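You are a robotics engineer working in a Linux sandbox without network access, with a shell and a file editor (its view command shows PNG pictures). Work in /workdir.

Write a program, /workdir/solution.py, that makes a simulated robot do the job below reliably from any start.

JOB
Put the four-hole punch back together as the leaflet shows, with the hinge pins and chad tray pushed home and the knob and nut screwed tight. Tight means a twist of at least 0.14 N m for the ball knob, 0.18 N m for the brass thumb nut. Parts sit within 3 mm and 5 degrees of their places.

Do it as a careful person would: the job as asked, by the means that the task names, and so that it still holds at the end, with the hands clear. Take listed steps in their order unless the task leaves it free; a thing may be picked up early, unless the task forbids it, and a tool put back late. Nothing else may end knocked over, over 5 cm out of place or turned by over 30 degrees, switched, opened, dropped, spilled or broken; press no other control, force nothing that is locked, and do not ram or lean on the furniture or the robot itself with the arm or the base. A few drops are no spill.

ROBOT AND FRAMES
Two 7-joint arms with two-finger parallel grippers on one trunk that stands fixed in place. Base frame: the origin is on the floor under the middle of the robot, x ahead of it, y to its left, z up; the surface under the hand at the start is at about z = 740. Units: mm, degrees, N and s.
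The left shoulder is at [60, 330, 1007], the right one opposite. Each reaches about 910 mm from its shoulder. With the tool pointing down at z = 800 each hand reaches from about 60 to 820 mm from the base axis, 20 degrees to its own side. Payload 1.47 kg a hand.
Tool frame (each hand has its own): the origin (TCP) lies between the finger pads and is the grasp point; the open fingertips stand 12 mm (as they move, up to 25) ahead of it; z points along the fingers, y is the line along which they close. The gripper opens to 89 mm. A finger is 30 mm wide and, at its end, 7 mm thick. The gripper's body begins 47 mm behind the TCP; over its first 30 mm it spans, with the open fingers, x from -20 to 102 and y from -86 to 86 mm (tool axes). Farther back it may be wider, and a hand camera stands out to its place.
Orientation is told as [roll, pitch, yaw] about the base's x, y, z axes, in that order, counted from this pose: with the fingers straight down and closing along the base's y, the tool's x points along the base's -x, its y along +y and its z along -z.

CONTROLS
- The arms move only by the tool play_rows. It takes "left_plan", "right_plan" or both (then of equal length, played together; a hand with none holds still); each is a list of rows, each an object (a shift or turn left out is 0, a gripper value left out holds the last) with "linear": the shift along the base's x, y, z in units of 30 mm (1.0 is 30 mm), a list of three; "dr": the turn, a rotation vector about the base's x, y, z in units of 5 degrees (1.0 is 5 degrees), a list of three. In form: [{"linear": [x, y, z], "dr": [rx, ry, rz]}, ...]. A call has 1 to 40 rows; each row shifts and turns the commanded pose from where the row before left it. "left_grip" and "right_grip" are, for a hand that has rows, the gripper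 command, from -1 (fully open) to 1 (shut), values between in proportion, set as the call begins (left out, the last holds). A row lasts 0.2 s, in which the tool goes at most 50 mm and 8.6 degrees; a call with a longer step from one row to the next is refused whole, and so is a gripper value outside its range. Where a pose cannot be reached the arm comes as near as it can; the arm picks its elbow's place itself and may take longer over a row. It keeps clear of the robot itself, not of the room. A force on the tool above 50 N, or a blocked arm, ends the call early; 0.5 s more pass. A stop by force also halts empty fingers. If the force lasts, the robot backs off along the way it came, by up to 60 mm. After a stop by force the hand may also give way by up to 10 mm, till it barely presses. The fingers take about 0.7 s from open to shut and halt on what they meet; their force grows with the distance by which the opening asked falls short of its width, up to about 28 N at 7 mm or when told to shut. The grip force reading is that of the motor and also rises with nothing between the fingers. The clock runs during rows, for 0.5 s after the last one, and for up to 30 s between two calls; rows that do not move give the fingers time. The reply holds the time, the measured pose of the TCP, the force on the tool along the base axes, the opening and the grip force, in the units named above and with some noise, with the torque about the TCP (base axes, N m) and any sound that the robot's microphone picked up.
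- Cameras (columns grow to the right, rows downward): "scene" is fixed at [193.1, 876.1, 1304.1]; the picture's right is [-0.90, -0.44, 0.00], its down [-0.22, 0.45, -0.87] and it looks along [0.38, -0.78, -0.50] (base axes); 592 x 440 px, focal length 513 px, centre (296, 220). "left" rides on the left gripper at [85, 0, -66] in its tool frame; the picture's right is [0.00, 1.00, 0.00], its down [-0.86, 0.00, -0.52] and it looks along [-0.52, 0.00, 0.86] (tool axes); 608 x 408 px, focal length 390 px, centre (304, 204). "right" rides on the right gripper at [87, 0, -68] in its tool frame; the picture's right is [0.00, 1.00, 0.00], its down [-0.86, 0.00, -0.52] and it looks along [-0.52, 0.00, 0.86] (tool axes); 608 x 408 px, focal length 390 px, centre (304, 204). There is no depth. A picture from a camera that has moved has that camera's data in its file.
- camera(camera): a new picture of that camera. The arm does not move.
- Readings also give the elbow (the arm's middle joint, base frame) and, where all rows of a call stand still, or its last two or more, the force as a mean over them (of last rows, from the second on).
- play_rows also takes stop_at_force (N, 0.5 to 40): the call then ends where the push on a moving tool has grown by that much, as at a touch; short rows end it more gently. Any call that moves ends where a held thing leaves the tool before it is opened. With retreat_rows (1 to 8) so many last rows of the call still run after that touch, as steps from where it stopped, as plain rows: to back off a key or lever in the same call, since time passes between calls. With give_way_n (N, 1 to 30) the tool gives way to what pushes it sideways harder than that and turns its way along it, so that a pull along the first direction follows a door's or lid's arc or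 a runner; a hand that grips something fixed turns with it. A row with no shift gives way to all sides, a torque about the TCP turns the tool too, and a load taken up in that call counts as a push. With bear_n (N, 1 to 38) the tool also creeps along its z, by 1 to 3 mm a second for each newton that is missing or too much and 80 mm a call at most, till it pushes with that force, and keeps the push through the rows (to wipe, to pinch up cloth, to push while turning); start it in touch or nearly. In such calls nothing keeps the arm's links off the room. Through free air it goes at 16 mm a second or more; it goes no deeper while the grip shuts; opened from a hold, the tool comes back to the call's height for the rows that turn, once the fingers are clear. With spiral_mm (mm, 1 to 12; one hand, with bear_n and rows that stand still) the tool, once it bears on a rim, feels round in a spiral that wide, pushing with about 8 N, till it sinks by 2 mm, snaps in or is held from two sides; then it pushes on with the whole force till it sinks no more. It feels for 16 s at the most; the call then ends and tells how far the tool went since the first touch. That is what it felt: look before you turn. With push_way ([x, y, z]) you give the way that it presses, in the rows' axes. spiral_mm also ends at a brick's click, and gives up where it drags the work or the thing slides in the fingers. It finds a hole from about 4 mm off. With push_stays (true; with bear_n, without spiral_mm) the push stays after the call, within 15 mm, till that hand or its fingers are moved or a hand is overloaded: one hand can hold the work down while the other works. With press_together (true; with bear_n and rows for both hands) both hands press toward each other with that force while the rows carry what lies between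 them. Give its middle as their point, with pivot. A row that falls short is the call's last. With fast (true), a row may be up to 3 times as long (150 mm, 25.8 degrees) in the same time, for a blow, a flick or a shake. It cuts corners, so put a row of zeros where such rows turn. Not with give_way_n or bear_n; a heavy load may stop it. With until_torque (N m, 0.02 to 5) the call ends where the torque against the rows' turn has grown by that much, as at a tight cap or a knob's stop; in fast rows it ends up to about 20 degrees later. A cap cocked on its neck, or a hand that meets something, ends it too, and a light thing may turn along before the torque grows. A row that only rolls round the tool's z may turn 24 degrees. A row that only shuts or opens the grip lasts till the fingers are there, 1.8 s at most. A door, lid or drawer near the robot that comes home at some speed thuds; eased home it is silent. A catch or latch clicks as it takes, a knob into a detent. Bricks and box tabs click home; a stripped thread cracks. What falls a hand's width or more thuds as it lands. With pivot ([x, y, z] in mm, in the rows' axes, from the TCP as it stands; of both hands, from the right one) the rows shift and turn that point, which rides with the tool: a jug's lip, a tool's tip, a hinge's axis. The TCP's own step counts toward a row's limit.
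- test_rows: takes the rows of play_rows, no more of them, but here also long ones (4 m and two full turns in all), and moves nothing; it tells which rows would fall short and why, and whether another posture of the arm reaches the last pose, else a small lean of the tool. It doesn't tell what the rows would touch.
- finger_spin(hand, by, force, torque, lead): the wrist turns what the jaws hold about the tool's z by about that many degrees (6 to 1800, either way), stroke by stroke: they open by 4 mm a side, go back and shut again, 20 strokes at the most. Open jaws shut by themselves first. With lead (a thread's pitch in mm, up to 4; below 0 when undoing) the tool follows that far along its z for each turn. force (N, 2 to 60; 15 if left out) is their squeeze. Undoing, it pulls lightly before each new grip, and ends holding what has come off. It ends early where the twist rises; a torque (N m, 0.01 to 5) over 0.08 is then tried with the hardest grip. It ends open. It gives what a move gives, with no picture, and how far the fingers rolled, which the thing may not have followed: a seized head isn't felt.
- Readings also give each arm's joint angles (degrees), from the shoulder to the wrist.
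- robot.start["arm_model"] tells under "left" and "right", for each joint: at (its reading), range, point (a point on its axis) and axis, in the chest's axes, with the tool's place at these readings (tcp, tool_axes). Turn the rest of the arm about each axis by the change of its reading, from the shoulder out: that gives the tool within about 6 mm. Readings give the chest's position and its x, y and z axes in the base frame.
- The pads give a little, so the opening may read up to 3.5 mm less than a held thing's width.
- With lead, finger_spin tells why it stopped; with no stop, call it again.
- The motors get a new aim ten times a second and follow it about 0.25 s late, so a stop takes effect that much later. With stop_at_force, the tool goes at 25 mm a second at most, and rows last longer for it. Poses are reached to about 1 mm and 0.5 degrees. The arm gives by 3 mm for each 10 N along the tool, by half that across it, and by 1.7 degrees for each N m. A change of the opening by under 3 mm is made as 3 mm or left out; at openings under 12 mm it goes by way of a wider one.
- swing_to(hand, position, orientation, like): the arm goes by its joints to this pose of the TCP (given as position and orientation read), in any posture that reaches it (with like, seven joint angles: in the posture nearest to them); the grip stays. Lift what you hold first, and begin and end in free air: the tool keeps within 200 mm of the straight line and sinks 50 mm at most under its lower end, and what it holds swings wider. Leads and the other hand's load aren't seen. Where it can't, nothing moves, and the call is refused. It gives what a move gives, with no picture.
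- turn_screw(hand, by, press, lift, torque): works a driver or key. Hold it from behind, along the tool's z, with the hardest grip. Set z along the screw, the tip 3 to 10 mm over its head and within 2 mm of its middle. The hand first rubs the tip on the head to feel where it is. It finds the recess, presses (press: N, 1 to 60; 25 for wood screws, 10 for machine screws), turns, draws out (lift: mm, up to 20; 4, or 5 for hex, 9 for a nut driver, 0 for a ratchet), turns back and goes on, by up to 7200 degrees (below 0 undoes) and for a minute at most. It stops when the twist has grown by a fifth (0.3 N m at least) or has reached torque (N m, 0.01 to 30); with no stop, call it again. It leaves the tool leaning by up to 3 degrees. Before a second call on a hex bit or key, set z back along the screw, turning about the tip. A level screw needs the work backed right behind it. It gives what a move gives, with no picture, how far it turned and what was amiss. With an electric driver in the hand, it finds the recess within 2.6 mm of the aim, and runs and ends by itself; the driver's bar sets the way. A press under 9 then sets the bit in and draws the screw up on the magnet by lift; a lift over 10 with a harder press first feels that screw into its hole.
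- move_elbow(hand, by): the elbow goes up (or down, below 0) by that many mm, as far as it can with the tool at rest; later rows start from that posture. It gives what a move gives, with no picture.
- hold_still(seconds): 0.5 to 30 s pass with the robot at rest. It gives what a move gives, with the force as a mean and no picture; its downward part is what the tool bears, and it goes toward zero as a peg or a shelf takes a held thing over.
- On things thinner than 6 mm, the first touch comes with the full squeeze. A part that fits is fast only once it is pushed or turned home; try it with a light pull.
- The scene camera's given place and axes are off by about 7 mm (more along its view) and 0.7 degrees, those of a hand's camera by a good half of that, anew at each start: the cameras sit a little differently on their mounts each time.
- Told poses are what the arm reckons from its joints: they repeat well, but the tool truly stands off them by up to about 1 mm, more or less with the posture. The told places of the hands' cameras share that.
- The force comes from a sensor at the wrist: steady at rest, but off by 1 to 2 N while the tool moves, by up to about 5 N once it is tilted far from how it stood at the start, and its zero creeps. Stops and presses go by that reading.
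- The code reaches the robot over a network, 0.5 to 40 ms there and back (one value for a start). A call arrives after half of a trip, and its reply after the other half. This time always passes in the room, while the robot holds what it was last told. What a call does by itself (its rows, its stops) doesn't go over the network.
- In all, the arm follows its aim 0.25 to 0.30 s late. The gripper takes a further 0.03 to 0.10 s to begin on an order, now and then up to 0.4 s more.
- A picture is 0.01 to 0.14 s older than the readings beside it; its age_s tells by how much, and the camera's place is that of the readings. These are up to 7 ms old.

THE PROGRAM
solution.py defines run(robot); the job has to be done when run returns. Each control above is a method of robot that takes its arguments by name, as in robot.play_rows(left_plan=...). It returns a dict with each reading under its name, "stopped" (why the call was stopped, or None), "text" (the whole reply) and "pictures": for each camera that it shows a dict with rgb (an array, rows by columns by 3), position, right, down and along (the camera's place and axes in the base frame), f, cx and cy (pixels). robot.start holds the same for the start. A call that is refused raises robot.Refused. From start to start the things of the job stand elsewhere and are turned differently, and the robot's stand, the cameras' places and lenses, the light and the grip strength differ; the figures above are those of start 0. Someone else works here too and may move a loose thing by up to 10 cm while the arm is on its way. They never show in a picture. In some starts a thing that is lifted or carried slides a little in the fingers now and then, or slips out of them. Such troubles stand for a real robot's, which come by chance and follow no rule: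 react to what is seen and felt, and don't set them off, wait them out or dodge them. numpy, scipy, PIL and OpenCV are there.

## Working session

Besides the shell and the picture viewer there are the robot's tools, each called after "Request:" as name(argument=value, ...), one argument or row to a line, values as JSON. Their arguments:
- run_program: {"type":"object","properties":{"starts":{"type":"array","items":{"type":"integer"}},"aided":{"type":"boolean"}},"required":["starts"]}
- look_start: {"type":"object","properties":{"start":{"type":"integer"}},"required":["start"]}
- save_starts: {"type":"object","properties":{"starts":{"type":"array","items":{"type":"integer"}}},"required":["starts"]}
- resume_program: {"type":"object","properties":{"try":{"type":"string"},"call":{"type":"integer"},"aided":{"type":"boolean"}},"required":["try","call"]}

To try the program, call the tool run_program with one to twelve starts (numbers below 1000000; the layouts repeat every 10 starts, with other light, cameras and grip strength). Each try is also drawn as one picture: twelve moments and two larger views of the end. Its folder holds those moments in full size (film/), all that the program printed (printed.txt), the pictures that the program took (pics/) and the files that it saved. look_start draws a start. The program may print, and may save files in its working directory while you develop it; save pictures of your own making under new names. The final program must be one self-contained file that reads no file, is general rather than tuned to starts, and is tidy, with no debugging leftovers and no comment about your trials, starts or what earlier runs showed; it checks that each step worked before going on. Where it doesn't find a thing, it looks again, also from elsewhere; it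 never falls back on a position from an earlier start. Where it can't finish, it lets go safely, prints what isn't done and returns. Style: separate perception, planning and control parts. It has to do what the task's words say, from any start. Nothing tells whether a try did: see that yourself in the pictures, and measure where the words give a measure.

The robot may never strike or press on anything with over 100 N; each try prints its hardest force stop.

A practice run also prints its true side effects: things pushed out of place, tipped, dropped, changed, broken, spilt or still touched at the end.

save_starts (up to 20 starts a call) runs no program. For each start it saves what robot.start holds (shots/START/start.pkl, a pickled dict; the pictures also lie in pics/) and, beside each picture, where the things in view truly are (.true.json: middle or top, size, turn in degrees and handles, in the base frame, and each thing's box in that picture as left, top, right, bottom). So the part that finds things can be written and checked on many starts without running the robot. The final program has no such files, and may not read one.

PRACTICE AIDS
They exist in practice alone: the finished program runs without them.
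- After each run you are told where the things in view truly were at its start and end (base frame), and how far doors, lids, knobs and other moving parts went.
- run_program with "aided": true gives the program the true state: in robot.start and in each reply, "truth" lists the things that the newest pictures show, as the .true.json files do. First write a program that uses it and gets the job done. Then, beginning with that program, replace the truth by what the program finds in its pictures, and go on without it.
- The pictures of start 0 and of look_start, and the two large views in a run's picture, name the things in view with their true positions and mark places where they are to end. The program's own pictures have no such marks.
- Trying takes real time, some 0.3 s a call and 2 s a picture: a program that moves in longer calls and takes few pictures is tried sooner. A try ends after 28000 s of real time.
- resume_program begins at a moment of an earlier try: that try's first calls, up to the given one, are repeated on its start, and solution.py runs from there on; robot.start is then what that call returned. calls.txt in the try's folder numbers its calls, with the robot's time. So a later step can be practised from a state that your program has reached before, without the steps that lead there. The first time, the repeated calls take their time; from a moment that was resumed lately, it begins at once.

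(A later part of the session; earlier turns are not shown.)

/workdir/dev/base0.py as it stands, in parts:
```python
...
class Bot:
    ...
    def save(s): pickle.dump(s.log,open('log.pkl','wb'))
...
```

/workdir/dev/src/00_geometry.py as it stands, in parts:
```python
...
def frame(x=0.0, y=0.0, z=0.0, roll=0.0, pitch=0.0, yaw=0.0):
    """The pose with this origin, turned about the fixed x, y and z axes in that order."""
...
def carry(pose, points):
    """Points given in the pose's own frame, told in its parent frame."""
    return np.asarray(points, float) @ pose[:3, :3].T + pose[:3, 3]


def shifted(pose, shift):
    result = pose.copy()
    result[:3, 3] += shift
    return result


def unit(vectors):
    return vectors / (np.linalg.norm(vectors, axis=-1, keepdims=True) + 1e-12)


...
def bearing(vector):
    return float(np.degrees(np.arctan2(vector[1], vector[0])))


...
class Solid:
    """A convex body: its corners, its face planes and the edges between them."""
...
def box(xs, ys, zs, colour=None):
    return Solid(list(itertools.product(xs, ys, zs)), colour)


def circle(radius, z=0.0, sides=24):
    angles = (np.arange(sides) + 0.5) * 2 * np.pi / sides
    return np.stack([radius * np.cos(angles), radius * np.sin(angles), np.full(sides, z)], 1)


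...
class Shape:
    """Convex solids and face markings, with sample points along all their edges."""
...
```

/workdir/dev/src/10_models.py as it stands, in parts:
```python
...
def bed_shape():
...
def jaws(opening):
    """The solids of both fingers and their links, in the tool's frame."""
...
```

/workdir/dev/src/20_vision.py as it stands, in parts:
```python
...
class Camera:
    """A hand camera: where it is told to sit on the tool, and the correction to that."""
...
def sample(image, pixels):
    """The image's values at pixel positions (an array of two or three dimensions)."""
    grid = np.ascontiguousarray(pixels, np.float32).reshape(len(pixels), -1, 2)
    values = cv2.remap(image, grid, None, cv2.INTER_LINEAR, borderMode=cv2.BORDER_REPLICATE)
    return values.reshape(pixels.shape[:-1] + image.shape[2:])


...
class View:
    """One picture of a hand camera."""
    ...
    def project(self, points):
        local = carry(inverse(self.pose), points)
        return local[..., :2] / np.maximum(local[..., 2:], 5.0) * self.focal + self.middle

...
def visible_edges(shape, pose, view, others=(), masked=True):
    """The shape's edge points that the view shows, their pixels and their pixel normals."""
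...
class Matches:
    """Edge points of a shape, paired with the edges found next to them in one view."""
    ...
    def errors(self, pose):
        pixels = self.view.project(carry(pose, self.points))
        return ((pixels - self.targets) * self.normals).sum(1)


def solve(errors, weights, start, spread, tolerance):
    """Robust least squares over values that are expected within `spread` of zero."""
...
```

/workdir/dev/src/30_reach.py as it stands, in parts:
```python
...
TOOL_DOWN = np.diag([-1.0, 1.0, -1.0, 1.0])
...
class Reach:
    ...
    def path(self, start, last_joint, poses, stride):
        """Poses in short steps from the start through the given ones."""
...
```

Request:
run_program(
  starts=[61,62,63,64,65,66,67,68,69],
  aided=true,
)

```text
start 61: the program ran to its end; ended at 67 s after 56 calls; force stops 0; side effects: none; picture: runs/008_start61/film.png
truly, at the start (base frame, mm): punch bed middle [542.0, -76.0, 795.0], turned -91.0 degrees; punch head middle [431.0, -129.0, 755.0], turned -34.0 degrees; return spring middle [680.0, 228.0, 753.0], turned -112.0 degrees; punch pin middle [462.0, 428.0, 766.0], turned -75.0 degrees; punch head middle [353.0, -167.0, 755.0], turned 165.0 degrees; return spring middle [514.0, 313.0, 753.0], turned -92.0 degrees; punch pin middle [445.0, 1.0, 766.0], turned -131.0 degrees; punch head middle [473.0, -478.0, 755.0], turned 144.0 degrees; return spring middle [743.0, 349.0, 753.0], turned -5.0 degrees; punch pin middle [372.0, 43.0, 766.0], turned 168.0 degrees; punch head middle [564.0, -353.0, 755.0], turned -83.0 degrees; return spring middle [685.0, 294.0, 753.0], turned -140.0 degrees; punch pin middle [527.0, 167.0, 766.0], turned -122.0 degrees; punch lever plate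 middle [362.0, 228.0, 754.0], turned -89.0 degrees; hinge pin middle [333.0, -29.0, 750.0], turned -19.0 degrees; hinge pin middle [296.0, -99.0, 750.0], turned 12.0 degrees
truly, at the end (base frame, mm): punch bed middle [542.0, -76.0, 795.0], turned -91.0 degrees; punch head middle [431.0, -129.0, 755.0], turned -34.0 degrees; return spring middle [680.0, 228.0, 753.0], turned -112.0 degrees; punch pin middle [462.0, 428.0, 766.0], turned -75.0 degrees; punch head middle [353.0, -167.0, 755.0], turned 165.0 degrees; return spring middle [514.0, 313.0, 753.0], turned -92.0 degrees; punch pin middle [445.0, 1.0, 766.0], turned -131.0 degrees; punch head middle [473.0, -478.0, 755.0], turned 144.0 degrees; return spring middle [743.0, 349.0, 753.0], turned -5.0 degrees; punch pin middle [372.0, 43.0, 766.0], turned 168.0 degrees; punch head middle [564.0, -353.0, 755.0], turned -83.0 degrees; return spring middle [685.0, 294.0, 753.0], turned -140.0 degrees; punch pin middle [527.0, 167.0, 766.0], turned -122.0 degrees; punch lever plate middle [362.0, 228.0, 754.0], turned -89.0 degrees; hinge pin middle [333.0, -29.0, 750.0], turned -19.0 degrees; hinge pin middle [296.0, -99.0, 750.0], turned 12.0 degrees

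start 62: the program ran to its end; ended at 74 s after 56 calls; force stops 0; side effects: none; picture: runs/008_start62/film.png
truly, at the start (base frame, mm): punch bed middle [529.0, 160.0, 789.0], turned -83.0 degrees; punch head middle [586.0, -202.0, 749.0], turned 126.0 degrees; return spring middle [622.0, 672.0, 747.0], turned 100.0 degrees; punch pin middle [428.0, 574.0, 760.0], turned 115.0 degrees; punch head middle [654.0, -163.0, 749.0], turned -7.0 degrees; return spring middle [597.0, 624.0, 747.0], turned -116.0 degrees; punch pin middle [444.0, 659.0, 760.0], turned -29.0 degrees; punch head middle [575.0, -84.0, 749.0], turned -163.0 degrees; return spring middle [439.0, 536.0, 747.0], turned 177.0 degrees; punch pin middle [655.0, 426.0, 760.0], turned -9.0 degrees; punch head middle [512.0, -245.0, 749.0], turned 124.0 degrees; return spring middle [459.0, 479.0, 747.0], turned 64.0 degrees; punch pin middle [308.0, 624.0, 760.0], turned -174.0 degrees; punch lever plate middle [316.0, 404.0, 748.0], turned -74.0 degrees; hinge pin middle [334.0, 130.0, 744.0], turned 8.0 degrees; hinge pin middle [426.0, 109.0, 744.0], turned -28.0 degrees
truly, at the end (base frame, mm): punch bed middle [529.0, 160.0, 789.0], turned -83.0 degrees; punch head middle [586.0, -202.0, 749.0], turned 126.0 degrees; return spring middle [622.0, 672.0, 747.0], turned 100.0 degrees; punch pin middle [428.0, 574.0, 760.0], turned 115.0 degrees; punch head middle [654.0, -163.0, 749.0], turned -7.0 degrees; return spring middle [597.0, 624.0, 747.0], turned -116.0 degrees; punch pin middle [444.0, 659.0, 760.0], turned -29.0 degrees; punch head middle [575.0, -84.0, 749.0], turned -163.0 degrees; return spring middle [439.0, 536.0, 747.0], turned 177.0 degrees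; punch pin middle [655.0, 426.0, 760.0], turned -9.0 degrees; punch head middle [512.0, -245.0, 749.0], turned 124.0 degrees; return spring middle [459.0, 479.0, 747.0], turned 64.0 degrees; punch pin middle [308.0, 624.0, 760.0], turned -174.0 degrees; punch lever plate middle [316.0, 404.0, 748.0], turned -74.0 degrees; hinge pin middle [334.0, 130.0, 744.0], turned 8.0 degrees; hinge pin middle [426.0, 109.0, 744.0], turned -28.0 degrees

start 63: the program ran to its end; ended at 67 s after 56 calls; force stops 0; side effects: none; picture: runs/008_start63/film.png
truly, at the start (base frame, mm): punch bed middle [555.0, 28.0, 789.0], turned -91.0 degrees; punch head middle [454.0, -278.0, 749.0], turned 134.0 degrees; return spring middle [521.0, 514.0, 747.0], turned -148.0 degrees; punch pin middle [681.0, 476.0, 760.0], turned -63.0 degrees; punch head middle [658.0, -275.0, 749.0], turned -32.0 degrees; return spring middle [494.0, 345.0, 747.0], turned -86.0 degrees; punch pin middle [464.0, 308.0, 760.0], turned 49.0 degrees; punch head middle [367.0, -1.0, 749.0], turned 162.0 degrees; return spring middle [704.0, 351.0, 747.0], turned 89.0 degrees; punch pin middle [729.0, 432.0, 760.0], turned 12.0 degrees; punch head middle [554.0, -382.0, 749.0], turned -58.0 degrees; return spring middle [552.0, 372.0, 747.0], turned -26.0 degrees; punch pin middle [497.0, 402.0, 760.0], turned 119.0 degrees; punch lever plate middle [343.0, 324.0, 748.0], turned -81.0 degrees; hinge pin middle [392.0, 79.0, 744.0], turned 7.0 degrees; hinge pin middle [339.0, 132.0, 744.0], turned 8.0 degrees
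truly, at the end (base frame, mm): punch bed middle [555.0, 28.0, 789.0], turned -91.0 degrees; punch head middle [454.0, -278.0, 749.0], turned 134.0 degrees; return spring middle [521.0, 514.0, 747.0], turned -148.0 degrees; punch pin middle [681.0, 476.0, 760.0], turned -63.0 degrees; return spring middle [494.0, 345.0, 747.0], turned -86.0 degrees; punch pin middle [464.0, 308.0, 760.0], turned 49.0 degrees; punch head middle [367.0, -1.0, 749.0], turned 162.0 degrees; return spring middle [704.0, 351.0, 747.0], turned 89.0 degrees; punch pin middle [729.0, 432.0, 760.0], turned 12.0 degrees; punch head middle [554.0, -382.0, 749.0], turned -58.0 degrees; return spring middle [552.0, 372.0, 747.0], turned -26.0 degrees; punch pin middle [497.0, 402.0, 760.0], turned 119.0 degrees; punch lever plate middle [343.0, 324.0, 748.0], turned -81.0 degrees; hinge pin middle [392.0, 79.0, 744.0], turned 7.0 degrees; hinge pin middle [339.0, 132.0, 744.0], turned 8.0 degrees; paper stop middle [449.0, 109.0, 743.0], turned -42.0 degrees

start 64: the program ran to its end; ended at 66 s after 56 calls; force stops 0; side effects: none; picture: runs/008_start64/film.png
truly, at the start (base frame, mm): punch bed middle [615.0, 48.0, 796.0], turned -91.0 degrees; punch head middle [738.0, -260.0, 757.0], turned 42.0 degrees; return spring middle [686.0, 339.0, 755.0], turned -3.0 degrees; punch pin middle [723.0, 350.0, 768.0], turned 26.0 degrees; punch head middle [566.0, -358.0, 757.0], turned -127.0 degrees; return spring middle [645.0, 456.0, 755.0], turned -88.0 degrees; punch pin middle [818.0, 264.0, 768.0], turned 136.0 degrees; punch head middle [688.0, -342.0, 757.0], turned -152.0 degrees; return spring middle [528.0, 68.0, 755.0], turned -27.0 degrees; punch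 pin middle [615.0, 485.0, 768.0], turned -171.0 degrees; punch head middle [514.0, -142.0, 757.0], turned -31.0 degrees; return spring middle [694.0, 423.0, 755.0], turned 43.0 degrees; punch pin middle [532.0, -35.0, 768.0], turned 92.0 degrees; punch lever plate middle [440.0, 311.0, 755.0], turned -89.0 degrees; hinge pin middle [449.0, -23.0, 752.0], turned -22.0 degrees; hinge pin middle [386.0, 78.0, 752.0], turned -30.0 degrees
truly, at the end (base frame, mm): punch bed middle [615.0, 48.0, 796.0], turned -91.0 degrees; punch head middle [738.0, -260.0, 757.0], turned 42.0 degrees; return spring middle [686.0, 339.0, 755.0], turned -3.0 degrees; punch pin middle [723.0, 350.0, 768.0], turned 26.0 degrees; punch head middle [566.0, -358.0, 757.0], turned -127.0 degrees; return spring middle [645.0, 456.0, 755.0], turned -88.0 degrees; punch pin middle [818.0, 264.0, 768.0], turned 136.0 degrees; punch head middle [688.0, -342.0, 757.0], turned -152.0 degrees; return spring middle [528.0, 68.0, 755.0], turned -27.0 degrees; punch pin middle [615.0, 485.0, 768.0], turned -171.0 degrees; punch head middle [514.0, -142.0, 757.0], turned -31.0 degrees; return spring middle [694.0, 423.0, 755.0], turned 43.0 degrees; punch pin middle [532.0, -35.0, 768.0], turned 92.0 degrees; punch lever plate middle [440.0, 311.0, 755.0], turned -89.0 degrees; hinge pin middle [449.0, -23.0, 752.0], turned -22.0 degrees; hinge pin middle [386.0, 78.0, 752.0], turned -30.0 degrees

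start 65: the program ran to its end; ended at 73 s after 56 calls; force stops 0; side effects: none; picture: runs/008_start65/film.png
truly, at the start (base frame, mm): punch bed middle [520.0, 135.0, 785.0], turned -91.0 degrees; punch head middle [599.0, -110.0, 746.0], turned 97.0 degrees; return spring middle [641.0, 485.0, 744.0], turned -10.0 degrees; punch pin middle [448.0, 578.0, 757.0], turned -62.0 degrees; punch head middle [487.0, -105.0, 746.0], turned 9.0 degrees; return spring middle [662.0, 399.0, 744.0], turned 122.0 degrees; punch pin middle [441.0, 452.0, 757.0], turned -54.0 degrees; punch head middle [593.0, -281.0, 746.0], turned 13.0 degrees; return spring middle [483.0, 597.0, 744.0], turned -59.0 degrees; punch pin middle [504.0, 638.0, 757.0], turned -5.0 degrees; punch head middle [607.0, -185.0, 746.0], turned -36.0 degrees; return spring middle [228.0, 267.0, 744.0], turned -37.0 degrees; punch pin middle [599.0, 504.0, 757.0], turned -160.0 degrees; punch lever plate middle [345.0, 407.0, 744.0], turned -85.0 degrees; hinge pin middle [329.0, 79.0, 741.0], turned -20.0 degrees; hinge pin middle [273.0, 118.0, 741.0], turned 11.0 degrees
truly, at the end (base frame, mm): punch bed middle [520.0, 135.0, 785.0], turned -91.0 degrees; punch head middle [599.0, -110.0, 746.0], turned 97.0 degrees; return spring middle [641.0, 485.0, 744.0], turned -10.0 degrees; punch pin middle [448.0, 578.0, 757.0], turned -62.0 degrees; punch head middle [487.0, -105.0, 746.0], turned 9.0 degrees; return spring middle [662.0, 399.0, 744.0], turned 122.0 degrees; punch pin middle [441.0, 452.0, 757.0], turned -54.0 degrees; punch head middle [593.0, -281.0, 746.0], turned 13.0 degrees; return spring middle [483.0, 597.0, 744.0], turned -59.0 degrees;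 punch pin middle [504.0, 638.0, 757.0], turned -5.0 degrees; punch head middle [607.0, -185.0, 746.0], turned -36.0 degrees; return spring middle [228.0, 267.0, 744.0], turned -37.0 degrees; punch pin middle [599.0, 504.0, 757.0], turned -160.0 degrees; punch lever plate middle [345.0, 407.0, 744.0], turned -85.0 degrees; hinge pin middle [329.0, 79.0, 741.0], turned -20.0 degrees; hinge pin middle [273.0, 118.0, 741.0], turned 11.0 degrees

start 66: the program ran to its end; ended at 73 s after 56 calls; force stops 0; side effects: none; picture: runs/008_start66/film.png
truly, at the start (base frame, mm): punch bed middle [549.0, 173.0, 783.0], turned -86.0 degrees; punch head middle [443.0, 56.0, 743.0], turned -109.0 degrees; return spring middle [524.0, 587.0, 741.0], turned -92.0 degrees; punch pin middle [440.0, 259.0, 754.0], turned 108.0 degrees; punch head middle [531.0, -136.0, 743.0], turned 109.0 degrees; return spring middle [637.0, 428.0, 741.0], turned 22.0 degrees; punch pin middle [485.0, 411.0, 754.0], turned 75.0 degrees; punch head middle [582.0, -205.0, 743.0], turned 91.0 degrees; return spring middle [469.0, 489.0, 741.0], turned 112.0 degrees; punch pin middle [562.0, 596.0, 754.0], turned -3.0 degrees; punch head middle [753.0, -115.0, 743.0], turned 19.0 degrees; return spring middle [428.0, 118.0, 741.0], turned -160.0 degrees; punch pin middle [387.0, 144.0, 754.0], turned -63.0 degrees; punch lever plate middle [358.0, 422.0, 742.0], turned -85.0 degrees; hinge pin middle [324.0, 219.0, 738.0], turned -26.0 degrees; hinge pin middle [336.0, 94.0, 738.0], turned -3.0 degrees
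truly, at the end (base frame, mm): punch bed middle [549.0, 173.0, 783.0], turned -86.0 degrees; punch head middle [443.0, 56.0, 743.0], turned -109.0 degrees; return spring middle [524.0, 587.0, 741.0], turned -92.0 degrees; punch pin middle [440.0, 259.0, 754.0], turned 108.0 degrees; punch head middle [531.0, -136.0, 743.0], turned 109.0 degrees; return spring middle [637.0, 428.0, 741.0], turned 22.0 degrees; punch pin middle [485.0, 411.0, 754.0], turned 75.0 degrees; punch head middle [582.0, -205.0, 743.0], turned 91.0 degrees; return spring middle [469.0, 489.0, 741.0], turned 112.0 degrees; punch pin middle [562.0, 596.0, 754.0], turned -3.0 degrees; return spring middle [428.0, 118.0, 741.0], turned -160.0 degrees; punch pin middle [387.0, 144.0, 754.0], turned -63.0 degrees; punch lever plate middle [358.0, 422.0, 742.0], turned -85.0 degrees; hinge pin middle [324.0, 219.0, 738.0], turned -26.0 degrees; hinge pin middle [336.0, 94.0, 738.0], turned -3.0 degrees; paper stop middle [408.0, 209.0, 737.0], turned 40.0 degrees

start 67: the program ran to its end; ended at 66 s after 56 calls; force stops 0; side effects: none; picture: runs/008_start67/film.png
truly, at the start (base frame, mm): punch bed middle [551.0, -154.0, 800.0], turned -91.0 degrees; punch head middle [260.0, -312.0, 760.0], turned -176.0 degrees; return spring middle [619.0, 276.0, 758.0], turned -102.0 degrees; punch pin middle [520.0, 202.0, 771.0], turned 61.0 degrees; punch head middle [535.0, -599.0, 760.0], turned -29.0 degrees; return spring middle [720.0, 73.0, 758.0], turned -48.0 degrees; punch pin middle [431.0, -115.0, 771.0], turned -128.0 degrees; punch head middle [572.0, -412.0, 760.0], turned -92.0 degrees; return spring middle [639.0, 77.0, 758.0], turned 162.0 degrees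; punch pin middle [463.0, -48.0, 771.0], turned -109.0 degrees; punch head middle [455.0, -482.0, 760.0], turned 69.0 degrees; return spring middle [700.0, 214.0, 758.0], turned 79.0 degrees; punch pin middle [537.0, 342.0, 771.0], turned 58.0 degrees; punch lever plate middle [350.0, 102.0, 759.0], turned -91.0 degrees; hinge pin middle [355.0, -196.0, 755.0], turned -15.0 degrees; hinge pin middle [277.0, -145.0, 755.0], turned 6.0 degrees
truly, at the end (base frame, mm): punch bed middle [551.0, -154.0, 800.0], turned -91.0 degrees; punch head middle [260.0, -312.0, 760.0], turned -176.0 degrees; return spring middle [619.0, 276.0, 758.0], turned -102.0 degrees; punch pin middle [520.0, 202.0, 771.0], turned 61.0 degrees; punch head middle [535.0, -599.0, 760.0], turned -29.0 degrees; return spring middle [720.0, 73.0, 758.0], turned -48.0 degrees; punch pin middle [431.0, -115.0, 771.0], turned -128.0 degrees; punch head middle [572.0, -412.0, 760.0], turned -92.0 degrees; return spring middle [639.0, 77.0, 758.0], turned 162.0 degrees; punch pin middle [463.0, -48.0, 771.0], turned -109.0 degrees; punch head middle [455.0, -482.0, 760.0], turned 69.0 degrees; return spring middle [700.0, 214.0, 758.0], turned 79.0 degrees; punch pin middle [537.0, 342.0, 771.0], turned 58.0 degrees; punch lever plate middle [350.0, 102.0, 759.0], turned -91.0 degrees; hinge pin middle [355.0, -196.0, 755.0], turned -15.0 degrees; hinge pin middle [277.0, -145.0, 755.0], turned 6.0 degrees

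start 68: the program ran to its end; ended at 67 s after 56 calls; force stops 0; side effects: none; picture: runs/008_start68/film.png
truly, at the start (base frame, mm): punch bed middle [603.0, 36.0, 801.0], turned -87.0 degrees; punch head middle [606.0, -294.0, 761.0], turned 57.0 degrees; return spring middle [382.0, 449.0, 759.0], turned -177.0 degrees; punch pin middle [608.0, 521.0, 772.0], turned -24.0 degrees; punch head middle [729.0, -274.0, 761.0], turned 116.0 degrees; return spring middle [563.0, 289.0, 759.0], turned 114.0 degrees; punch pin middle [685.0, 272.0, 753.0], turned -170.0 degrees; punch head middle [486.0, -261.0, 761.0], turned 63.0 degrees; return spring middle [693.0, 358.0, 759.0], turned 102.0 degrees; punch pin middle [609.0, 446.0, 772.0], turned -51.0 degrees; punch head middle [515.0, -373.0, 761.0], turned -71.0 degrees; return spring middle [548.0, 356.0, 759.0], turned -126.0 degrees; punch pin middle [535.0, 520.0, 772.0], turned -20.0 degrees; punch lever plate middle [397.0, 261.0, 760.0], turned -109.0 degrees; hinge pin middle [401.0, 23.0, 756.0], turned 32.0 degrees; hinge pin middle [469.0, -164.0, 756.0], turned 40.0 degrees
truly, at the end (base frame, mm): punch bed middle [603.0, 36.0, 801.0], turned -87.0 degrees; punch head middle [606.0, -294.0, 761.0], turned 57.0 degrees; return spring middle [382.0, 449.0, 759.0], turned -177.0 degrees; punch pin middle [608.0, 521.0, 772.0], turned -24.0 degrees; punch head middle [729.0, -274.0, 761.0], turned 116.0 degrees; return spring middle [563.0, 289.0, 759.0], turned 114.0 degrees; punch pin middle [685.0, 272.0, 753.0], turned -170.0 degrees; punch head middle [486.0, -261.0, 761.0], turned 63.0 degrees; return spring middle [693.0, 358.0, 759.0], turned 102.0 degrees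; punch pin middle [609.0, 446.0, 772.0], turned -51.0 degrees; punch head middle [515.0, -373.0, 761.0], turned -71.0 degrees; return spring middle [548.0, 356.0, 759.0], turned -126.0 degrees; punch pin middle [535.0, 520.0, 772.0], turned -20.0 degrees; punch lever plate middle [397.0, 261.0, 760.0], turned -109.0 degrees; hinge pin middle [401.0, 23.0, 756.0], turned 32.0 degrees; hinge pin middle [469.0, -164.0, 756.0], turned 40.0 degrees

start 69: the program ran to its end; ended at 69 s after 56 calls; force stops 0; side effects: none; picture: runs/008_start69/film.png
truly, at the start (base frame, mm): punch bed middle [590.0, -96.0, 785.0], turned -95.0 degrees; punch head middle [543.0, -326.0, 745.0], turned 4.0 degrees; return spring middle [493.0, 354.0, 743.0], turned -103.0 degrees; punch pin middle [722.0, 220.0, 756.0], turned -146.0 degrees; punch head middle [529.0, -440.0, 745.0], turned 130.0 degrees; return spring middle [515.0, -17.0, 743.0], turned -82.0 degrees; punch pin middle [795.0, 268.0, 756.0], turned -101.0 degrees; punch head middle [498.0, -516.0, 745.0], turned 31.0 degrees; return spring middle [718.0, 396.0, 743.0], turned -82.0 degrees; punch pin middle [714.0, 154.0, 756.0], turned -140.0 degrees; punch head middle [660.0, -438.0, 745.0], turned 162.0 degrees; return spring middle [534.0, 118.0, 743.0], turned 68.0 degrees; punch pin middle [725.0, 361.0, 756.0], turned -174.0 degrees; punch lever plate middle [440.0, 176.0, 744.0], turned -95.0 degrees; hinge pin middle [364.0, -1.0, 740.0], turned -34.0 degrees; hinge pin middle [469.0, -19.0, 740.0], turned 14.0 degrees
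truly, at the end (base frame, mm): punch bed middle [590.0, -96.0, 785.0], turned -95.0 degrees; punch head middle [543.0, -326.0, 745.0], turned 4.0 degrees; return spring middle [493.0, 354.0, 743.0], turned -103.0 degrees; punch pin middle [722.0, 220.0, 756.0], turned -146.0 degrees; punch head middle [529.0, -440.0, 745.0], turned 130.0 degrees; return spring middle [515.0, -17.0, 743.0], turned -82.0 degrees; punch pin middle [795.0, 268.0, 756.0], turned -101.0 degrees; punch head middle [498.0, -516.0, 745.0], turned 31.0 degrees; return spring middle [718.0, 396.0, 743.0], turned -82.0 degrees; punch pin middle [714.0, 154.0, 756.0], turned -140.0 degrees; punch head middle [660.0, -438.0, 745.0], turned 162.0 degrees; return spring middle [534.0, 118.0, 743.0], turned 68.0 degrees; punch pin middle [725.0, 361.0, 756.0], turned -174.0 degrees; punch lever plate middle [440.0, 176.0, 744.0], turned -95.0 degrees; hinge pin middle [364.0, -1.0, 740.0], turned -34.0 degrees; hinge pin middle [469.0, -19.0, 740.0], turned 14.0 degrees
```

```bash
cd /workdir/dev; cat > lab.py <<'EOF'
import sys,pickle,glob,time,os
for f in sorted(glob.glob('/workdir/dev/src/*.py')): exec(compile(open(f).read(),f,'exec'))
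from PIL import Image
np.set_printoptions(precision=2,suppress=True,linewidth=170)
def rundir(s): return sorted(glob.glob(f'/workdir/runs/*_start{s}'))[-1] if isinstance(s,int) else '/workdir/runs/'+s
def load(s):
    d=rundir(s); L=pickle.load(open(d+'/log.pkl','rb')); C={}; V=[]
    for l in L:
        h=l['cam']; st=l['state']
        if h not in C: C[h]=Camera(l['pic'],frame(*st[h+'_position'],*st[h+'_orientation'])@TOOL_DOWN)
        v=View(l['pic'],C[h],st[h+'_width']); v.tag=l.get('tag'); v.hand=h; V.append(v)
    S=pickle.load(open(d+'/start.pkl','rb')) if os.path.exists(d+'/start.pkl') else None
    return C,V,S
def true_bed(S):
    t=[t for t in S['truth'] if t['name']=='punch bed'][0]
    return frame(*t['centre'][:2],t['foot_top_z'][0],yaw=t['yaw']+90)@frame(-5.5)
def tile(ims,cols,out='/workdir/pics/m.png'):
    cols=min(cols,len(ims))
    while len(ims)%cols: ims.append(ims[0]*0)
    Image.fromarray(np.vstack([np.hstack(ims[i:i+cols]) for i in range(0,len(ims),cols)])).save(out)
def overlay(items,size=300,cols=6,out='/workdir/pics/m.png',masked=True,gam=.7,pad=20):
    ims=[]
    for shape,pose,v in items:
        p,px,n=visible_edges(shape,pose,v,masked=masked)
        if not len(px): continue
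        c=(px.min(0)+px.max(0))/2; s=size/(np.ptp(px,axis=0).max()+pad)
        M=np.array([[-s,0,size/2+s*c[0]],[0,-s,size/2+s*c[1]]])
        im=cv2.warpAffine((255*(v.rgb/255.)**gam).astype(np.uint8),M,(size,size),flags=cv2.INTER_CUBIC)
        for q in px@M[:,:2].T+M[:,2]: cv2.circle(im,(int(q[0]*8),int(q[1]*8)),5,(0,255,0),-1,cv2.LINE_AA,3)
        ims.append(im)
    tile(ims,cols,out)
def fitdims(name,make,dims,pose,views,spread=(9,9,0.01,0,0,9),ds=3,reaches=(6,5,4,3,2,2,1.5,1.5),per=0.15):
    keys=list(dims); d0=np.array([dims[k] for k in keys],float); n=len(keys); val=np.zeros(6+n+3*len(views))
    mk=lambda v:make(**dict(zip(keys,d0+v[6:6+n])))
    P=lambda v,i:shifted(frame(*pose[:3,3])@frame(*v[:6])@frame(*-pose[:3,3])@pose,v[6+n+3*i:9+n+3*i] if i is not None else 0)
    from scipy.spatial import cKDTree
    for r in reaches:
        sh=mk(val); ms=[Matches(sh,P(val,i),v,r) for i,v in enumerate(views)]
        D=[]
        for k in range(n):
            v2=val.copy(); v2[6+k]+=1e-3; s2=mk(v2); t=cKDTree(s2.points)
            D.append([np.clip((s2.points[t.query(m.points)[1]]-m.points)/1e-3,-3,3) for m in ms])
        base=[m.points.copy() for m in ms]; v0=val.copy()
        def err(v):
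            o=[]
            for i,m in enumerate(ms):
                m.points=base[i]+sum(D[k][i]*(v[6+k]-v0[6+k]) for k in range(n)); o.append(m.errors(P(v,i)))
            return np.concatenate(o)
        val=solve(err,np.concatenate([m.weights for m in ms]),val,np.r_[spread,[ds]*n,[per]*3*len(views)],.7*r)
    T=P(val,None); print(name,T[:3,3],round(bearing(T[:,0]),2),{k:round(float(x),2) for k,x in zip(keys,d0+val[6:6+n])},'res',np.median(abs(err(val))).round(2))
    fitdims.per=val[6+n:].reshape(-1,3); fitdims.dims=d0+val[6:6+n]
    return [(mk(val),P(val,i),v) for i,v in enumerate(views)]
EOF
cat > t1.py <<'EOF'
exec(open('/workdir/dev/lab.py').read())
BED=bed_shape()
def calib(C,V,bed):
    # joint: bed pose (4), camera corrections (6 each), per view shift (3)
    cams=list(C.values()); val=np.zeros(6+12+3*len(V))
    def apply(v):
        for k,c in enumerate(cams): c.correction=frame(*v[6+6*k:12+6*k])
        B=bed@frame(*v[:6]); return [shifted(B,v[18+3*i:21+3*i]) for i in range(len(V))]
    for r in (14,10,7,5,3,2,1.5,1.5):
        ms=[Matches(BED,B,v,r) for B,v in zip(apply(val),V)]
        err=lambda v:np.concatenate([m.errors(B) for m,B in zip(ms,apply(v))])
        val=solve(err,np.concatenate([m.weights for m in ms]),val,np.r_[3,3,3,0,0,3,[3,3,6,.5,.5,.5]*2,[.25]*3*len(V)],.7*r)
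    apply(val); return val,np.median(abs(err(val)))
out={}
for s in range(60,70):
    C,V,S=load(s); V=[v for v in V if len(visible_edges(BED,true_bed(S),v)[0])>150]
    t=time.time(); val,res=calib(C,V,true_bed(S)); out[s]=val[:18]
    print(s,len(V),val[[0,1,2,5]],val[6:12],val[12:18],val[18:].reshape(-1,3).std(0),res.round(2),round(time.time()-t,1))
pickle.dump(out,open('cal1.pkl','wb'))
EOF
python t1.py
```

```text
60 17 [-0.84 -0.02 -1.46 -0.01] [ 0.77 -2.77 -2.23  0.11 -0.2   0.05] [ 0.56 -0.34 -0.72 -0.07  0.14 -0.19] [0.17 0.23 0.13] 0.27 1.8
61 17 [-0.75  0.36 -0.08 -0.18] [ 3.39 -1.92 10.59  0.23 -0.35 -0.16] [ 3.41  0.67  0.05  0.16 -0.08 -0.06] [0.17 0.27 0.19] 0.25 1.6
62 17 [ 0.05  0.13  0.71 -0.2 ] [-0.68 -1.65  1.43 -0.2   0.07  0.17] [-1.43 -1.58 10.46 -0.21  0.    0.12] [0.11 0.16 0.15] 0.23 1.5
63 16 [-0.62 -0.34 -0.37  0.05] [ 2.13 -4.64  1.27  0.38 -0.27 -0.13] [ 0.35  0.36 -9.24  0.01 -0.01 -0.38] [0.13 0.1  0.12] 0.3 1.5
64 17 [ 0.12 -0.13  0.12  0.23] [ 2.16  0.72  5.59 -0.08  0.25  0.19] [-0.22  3.99 -3.55  0.6   0.33  0.  ] [0.26 0.2  0.19] 0.25 1.5
65 16 [-0.83  0.49 -0.65  0.25] [-1.73 -0.74 -6.55 -0.02  0.22 -0.27] [ 0.96 -0.66 -0.37  0.26 -0.32 -0.11] [0.18 0.25 0.13] 0.23 1.4
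66 17 [-0.42 -0.48 -0.46  0.4 ] [-2.29 -1.61 -7.95  0.27 -0.13 -0.22] [-3.58  0.82  2.64 -0.28  0.23  0.03] [0.13 0.17 0.11] 0.2 1.6
67 16 [-0.4   0.09  0.22 -0.16] [ 3.41 -0.31  3.21  0.32 -0.56  0.36] [-1.69 -0.19  2.01  0.45  0.   -0.51] [0.2  0.15 0.2 ] 0.21 1.5
68 17 [-0.06  0.44  0.3  -0.43] [-0.15 -1.93 -1.15  0.05 -0.11  0.06] [-4.32  1.4  -1.41  0.1   0.12 -0.01] [0.11 0.1  0.13] 0.26 1.7
69 17 [-0.72 -0.33  0.03 -0.04] [ 1.4  -1.88 -0.04  0.27 -0.4   0.08] [-0.51 -0.6   2.21 -0.18 -0.05 -0.51] [0.2  0.19 0.15] 0.23 1.7
```

```bash
cd /workdir/dev; cat >> lab.py <<'EOF'
def loadcal(s,f='cal1.pkl'):
    C,V,S=load(s); val=pickle.load(open('/workdir/dev/'+f,'rb'))[s]
    for k,c in enumerate(C.values()): c.correction=frame(*val[6+6*k:12+6*k])
    return C,V,S,true_bed(S)@frame(*val[:6])
EOF
cat > t2.py <<'EOF'
exec(open('/workdir/dev/lab.py').read())
C,V,S,bed=loadcal(66)
ims=[]
for i in (6,2,3):
    v=V[i]; print(v.opening)
    im=(255*(v.rgb/255.)**.45).astype(np.uint8)
    x0,x1=(330,560) if i==6 else (200,430)
    s=2.6; im=cv2.resize(im[250:408,x0:x1],None,fx=s,fy=s,interpolation=cv2.INTER_CUBIC); raw=im.copy()
    p,px,n=visible_edges(Shape(jaws(v.opening)),v.tool,v,masked=False)
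    for q in (px+.5-[x0,250])*s-.5: cv2.circle(im,(int(q[0]*8),int(q[1]*8)),5,(0,255,0),-1,cv2.LINE_AA,3)
    ims.append(np.vstack([raw,im]))
tile(ims,3)
EOF
python t2.py
```

```text
88.7
29.6
13.6
```

View /workdir/pics/m.png

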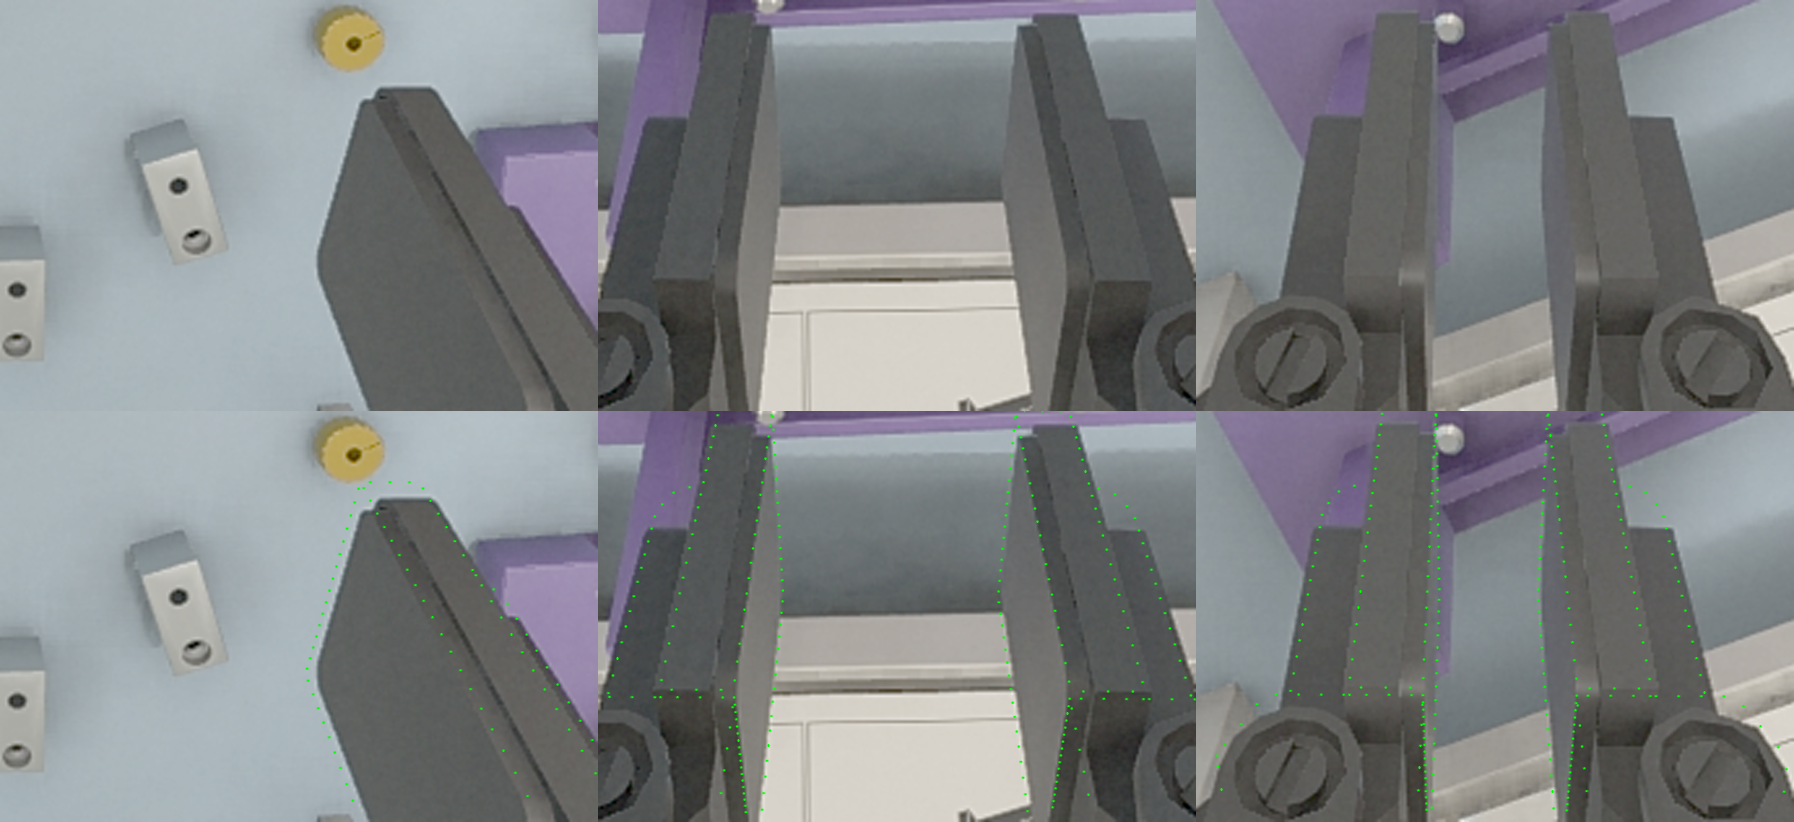

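```bash
cd /workdir/dev; cat > t3.py <<'EOF'
exec(open('/workdir/dev/lab.py').read())
from scipy.spatial import cKDTree
def fing(w,a,t,zt,l,b,y0,zp,c,r,zr,L,o):
    tip=np.sqrt(L**2-(w/2-o)**2)-L+25; S=[]
    for s in(1,-1):
        Y=lambda *y:[s*(w/2+k) for k in y]
        S+=[box((-a,a),Y(2,t),(tip-l,tip+zt)),Solid([(x*q,y,tip+z) for y in Y(y0,2) for q in(1,-1) for x,z in((b-.6,zp),(b,zp-.6),(b,-l))]),box((-c,c),Y(t,r),(tip-l,tip-zr))]
    return Shape(S,step=2)
dims=dict(a=15,t=6.7,zt=0,l=40,b=15,y0=0,zp=-.5,c=9,r=13,zr=10,L=55,o=8.9)
keys=list(dims); d0=np.array(list(dims.values()),float); n=len(keys)
views=[]
for s in range(60,70):
    C,V,S,bed=loadcal(s)
    for k in(0,1):
        for i in(2,3,5,8): v=V[10*k+i]; v.ci=(s-60)*2+k; views.append(v)
val=np.zeros(n+60)
for r in(6,4,3,2,1.5):
    mk=lambda v,w:fing(w,**dict(zip(keys,d0+v[:n])))
    P=lambda v,vw:vw.tool@frame(*v[n+3*vw.ci:n+3*vw.ci+3])
    ms=[Matches(mk(val,v.opening),P(val,v),v,r,masked=False) for v in views]; D=[]
    for k in range(n):
        v2=val.copy(); v2[k]+=1e-3; Dk=[]
        for m in ms:
            s2=mk(v2,m.view.opening); Dk.append(np.clip((s2.points[cKDTree(s2.points).query(m.points)[1]]-m.points)/1e-3,-3,3))
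        D.append(Dk)
    base=[m.points.copy() for m in ms]; v0=val.copy()
    def err(v):
        o=[]
        for i,m in enumerate(ms):
            m.points=base[i]+sum(D[k][i]*(v[k]-v0[k]) for k in range(n)); o.append(m.errors(P(v,m.view)))
        return np.concatenate(o)
    val=solve(err,np.concatenate([m.weights for m in ms]),val,np.r_[[3]*n,[.1]*60],.7*r)
print({k:round(float(x),2) for k,x in zip(keys,d0+val[:n])},np.median(abs(err(val)))); print(val[n:].reshape(-1,3).T)
print([round(v.opening,1) for v in views[:24]])
overlay([(mk(val,v.opening),P(val,v),v) for v in views[48:51]],500,masked=False,gam=.45)
EOF
python t3.py
```

```text
{'a': 15.7, 't': 6.99, 'zt': -2.54, 'l': 39.29, 'b': 15.59, 'y0': -0.04, 'zp': -1.63, 'c': 7.56, 'r': 13.97, 'zr': 11.42, 'L': 57.7, 'o': 8.29} 0.39662002942464275
[[ 0.35  0.18  0.73  0.08  0.16  0.18  0.03  0.5   0.16  0.84  0.12  0.58  0.45 -0.01  0.03  0.41 -0.24 -0.13  0.07  0.69]
 [ 0.15 -0.14  0.13 -0.14  0.39 -0.43 -0.15 -0.29 -0.14 -0.44  0.45  0.98  0.07 -0.08  0.34  0.28  0.35 -0.12 -0.74 -0.2 ]
 [-0.04  0.45  0.29 -0.56 -0.42 -0.53  0.15  0.21 -0.34 -0.07  0.15  0.25 -0.35  0.26  0.28  0.08 -0.03 -0.22  0.04  0.39]]
[29.9, 14.1, 88.9, 88.9, 29.9, 14.1, 88.9, 88.9, 29.6, 13.6, 88.4, 88.4, 29.6, 13.6, 88.4, 88.4, 30.4, 13.6, 88.4, 88.4, 29.9, 14.1, 88.9, 88.9]
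```

```bash
cd /workdir/dev; cat > t4.py <<'EOF'
exec(open('/workdir/dev/lab.py').read())
ims=[]
for s in (62,66,68,67):
    C,V,S,bed=loadcal(s)
    X,Y=np.meshgrid(np.arange(380,-380,-1.7),np.arange(800,-620,-1.7),indexing='ij'); P=carry(bed,np.stack([X,Y,0*X],-1))
    best=np.full(X.shape,-9.); M=np.zeros(X.shape+(3,),np.uint8)
    for v in V:
        px=v.project(P); ok=sample(v.clear,px)>0
        q=np.where(ok,unit(v.eye-P)[...,2],-9); m=q>best; best[m]=q[m]; M[m]=sample(v.rgb,px)[m]
    ims.append((255*(M/255.)**.75).astype(np.uint8))
tile(ims,2)
EOF
python t4.py
```

```text
(no output)
```

View /workdir/pics/m.png

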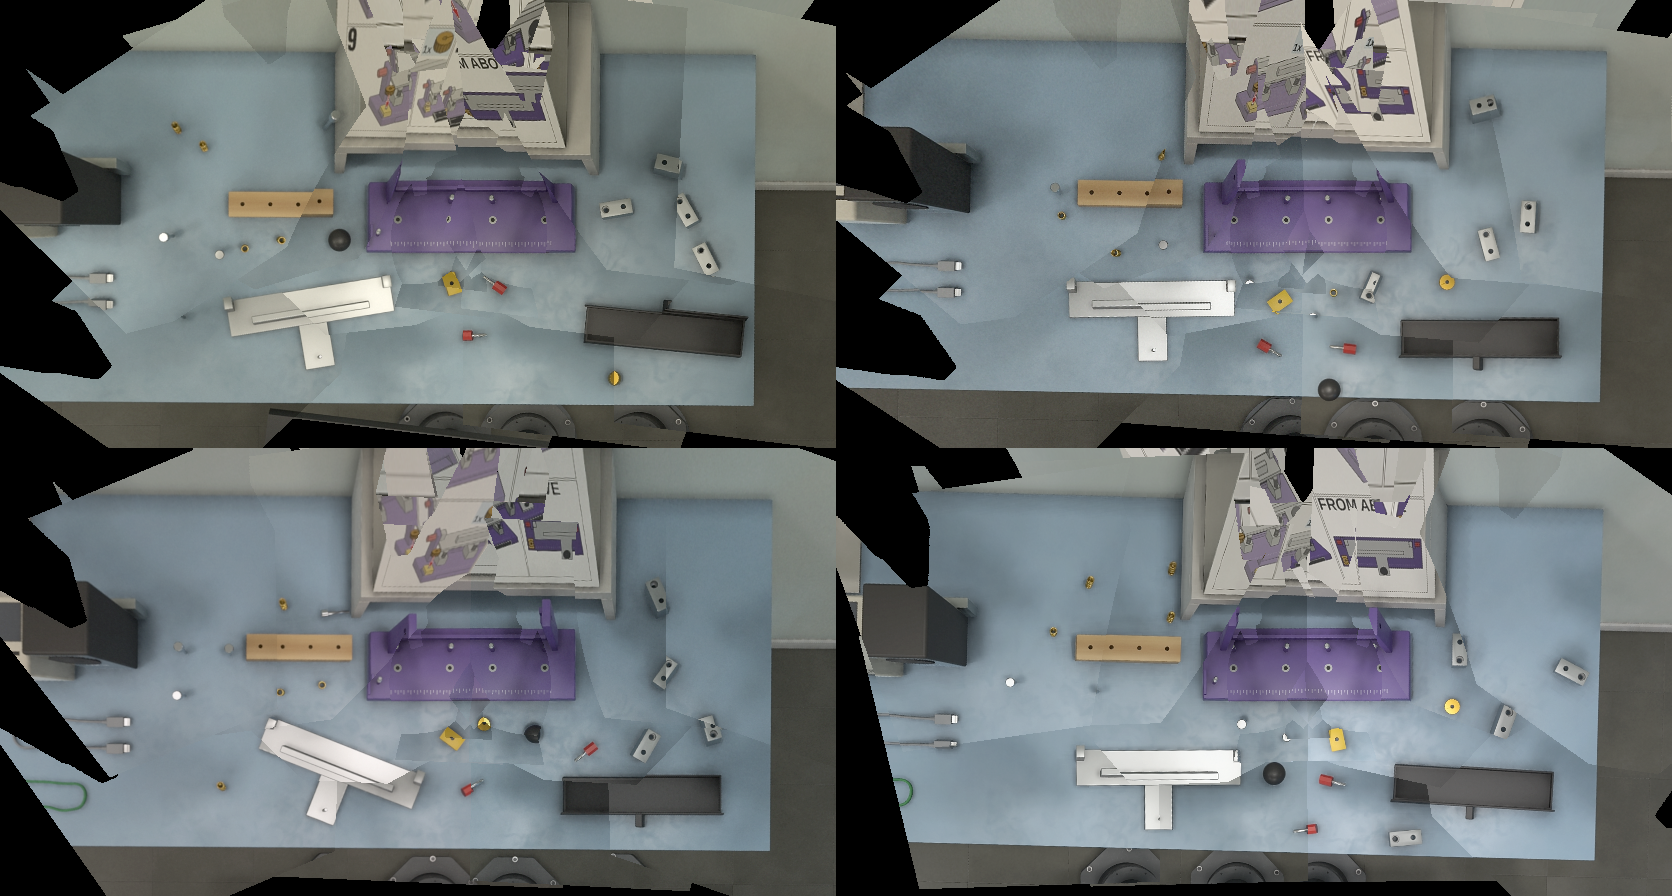

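```bash
cd /workdir/dev; cat > t5.py <<'EOF'
exec(open('/workdir/dev/lab.py').read())
def tones(v):
    r,g,b=cv2.split(np.log(cv2.GaussianBlur(v.rgb.astype(np.float32),(0,0),1.0)+6))
    return cv2.merge([(r+g+b)/3,r-b,(r+b)/2-g])
H1=np.zeros((400,500,3),np.uint8)+255; H2=H1.copy()
rng=np.random.default_rng(0)
for s in range(60,70):
    C,V,S,bed=loadcal(s); o=[]
    for h in('right','left'):
        tt=[]
        for v in V:
            if v.hand!=h: continue
            X,Y=np.meshgrid(np.arange(-280,60,5),np.arange(-450,500,5),indexing='ij'); P=carry(bed,np.stack([X,Y,0*X],-1)); px=v.project(P); ok=(sample(v.clear,px)>0)&((abs(Y)>200)|(X<-70))
            v.t=tones(v); v.m=np.median(sample(v.t,px)[ok],0); tt.append(v.m)
        tt=np.array(tt); m=np.median(tt,0); o.append(f'{m} {tt.std(0)}')
        for v in V:
            if v.hand!=h: continue
            i=rng.integers(0,408,3000); j=rng.integers(0,608,3000); d=v.t[i,j]-m; c=(255*(v.rgb[i,j]/255.)**.7)
            x=np.clip((d[:,1]+.5)*180,0,499).astype(int)
            H1[np.clip(250-d[:,2]*300,0,399).astype(int),x]=c; H2[np.clip(100-d[:,0]*120,0,399).astype(int),x]=c
    print(s,*o)
for H,y0,k in((H1,250,300),(H2,100,120)):
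    for a in np.arange(-2,2.6,.25):
        cv2.putText(H,f'{a:g}',(int((a+.5)*180)-8,395),0,.33,(255,0,0)); cv2.putText(H,f'{a:g}',(0,int(y0-a*k)+3),0,.33,(255,0,0))
tile([H1,H2],2)
EOF
python t5.py
```

```text
60 [ 4.6  -0.15 -0.06] [0.12 0.01 0.  ] [ 4.78 -0.17 -0.07] [0.1  0.01 0.  ]
61 [ 4.88 -0.18 -0.03] [0.07 0.01 0.  ] [ 5.08 -0.18 -0.05] [0.06 0.01 0.  ]
62 [ 4.64 -0.15 -0.06] [0.07 0.01 0.  ] [ 4.76 -0.13 -0.06] [0.1  0.02 0.  ]
63 [ 4.8  -0.3  -0.03] [0.05 0.01 0.  ] [ 4.89 -0.23 -0.03] [0.05 0.01 0.  ]
64 [ 4.82 -0.05  0.02] [0.04 0.01 0.  ] [ 4.91 -0.23 -0.  ] [0.08 0.02 0.  ]
65 [ 4.85 -0.15 -0.02] [0.08 0.01 0.  ] [ 4.87 -0.12 -0.03] [0.08 0.01 0.  ]
66 [ 4.78 -0.18 -0.04] [0.06 0.01 0.  ] [ 4.75 -0.2  -0.04] [0.07 0.01 0.  ]
67 [ 4.85 -0.25 -0.02] [0.09 0.01 0.  ] [ 4.87 -0.23 -0.03] [0.07 0.02 0.  ]
68 [ 4.67 -0.27 -0.04] [0.05 0.01 0.  ] [ 4.84 -0.19 -0.02] [0.08 0.01 0.  ]
69 [ 4.73 -0.2  -0.04] [0.04 0.01 0.  ] [ 4.8  -0.16 -0.03] [0.07 0.01 0.  ]
```

View /workdir/pics/m.png

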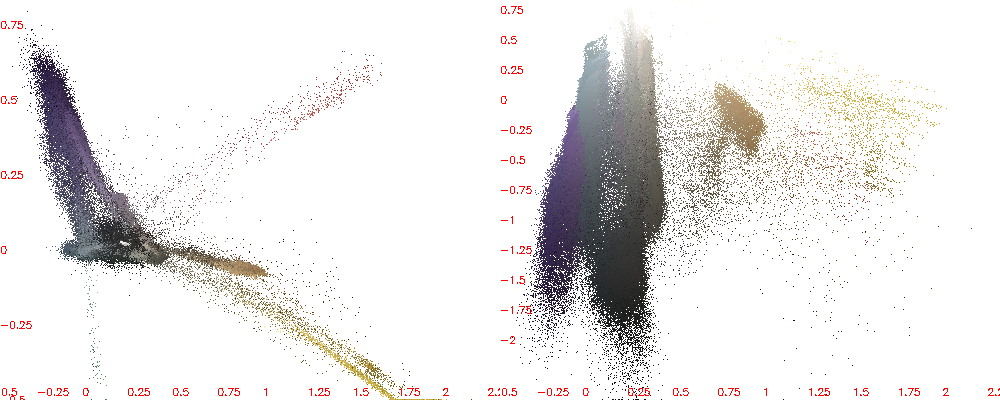

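```bash
cd /workdir/dev; cat > t6.py <<'EOF'
exec(open('/workdir/dev/lab.py').read())
def tones(v):
    r,g,b=cv2.split(np.log(cv2.GaussianBlur(v.rgb.astype(np.float32),(0,0),1.0)+6))
    return cv2.merge([(r+g+b)/3,r-b,(r+b)/2-g])
ims=[]
for s,I in ((60,(5,17,18)),(64,(5,17,18)),(62,(6,15,16)),(68,(5,15,18))):
    C,V,S,bed=loadcal(s)
    for i in I:
        tt=[]
        for v in V:
            if v.hand!=V[i].hand: continue
            X,Y=np.meshgrid(np.arange(-280,60,5),np.arange(-450,500,5),indexing='ij'); P=carry(bed,np.stack([X,Y,0*X],-1)); px=v.project(P); ok=(sample(v.clear,px)>0)&((abs(Y)>200)|(X<-70))
            tt.append(np.median(sample(tones(v),px)[ok],0))
        l,w,m=cv2.split(tones(V[i])-np.median(tt,0).astype(np.float32))
        o=np.zeros((408,608,3),np.uint8)+np.uint8([90,130,160])
        o[w>.13]=200; o[(w>.05)&(l<-.6)]=30; o[(w>.45)]=(230,200,0); o[(w>.45)&(m>.12)]=(230,0,0); o[(m>.2)&(w<.15)]=(120,0,180)
        ims.append(cv2.resize(o[::-1,::-1],None,fx=.7,fy=.7,interpolation=cv2.INTER_AREA))
tile(ims,3)
EOF
python t6.py
```

```text
(no output)
```

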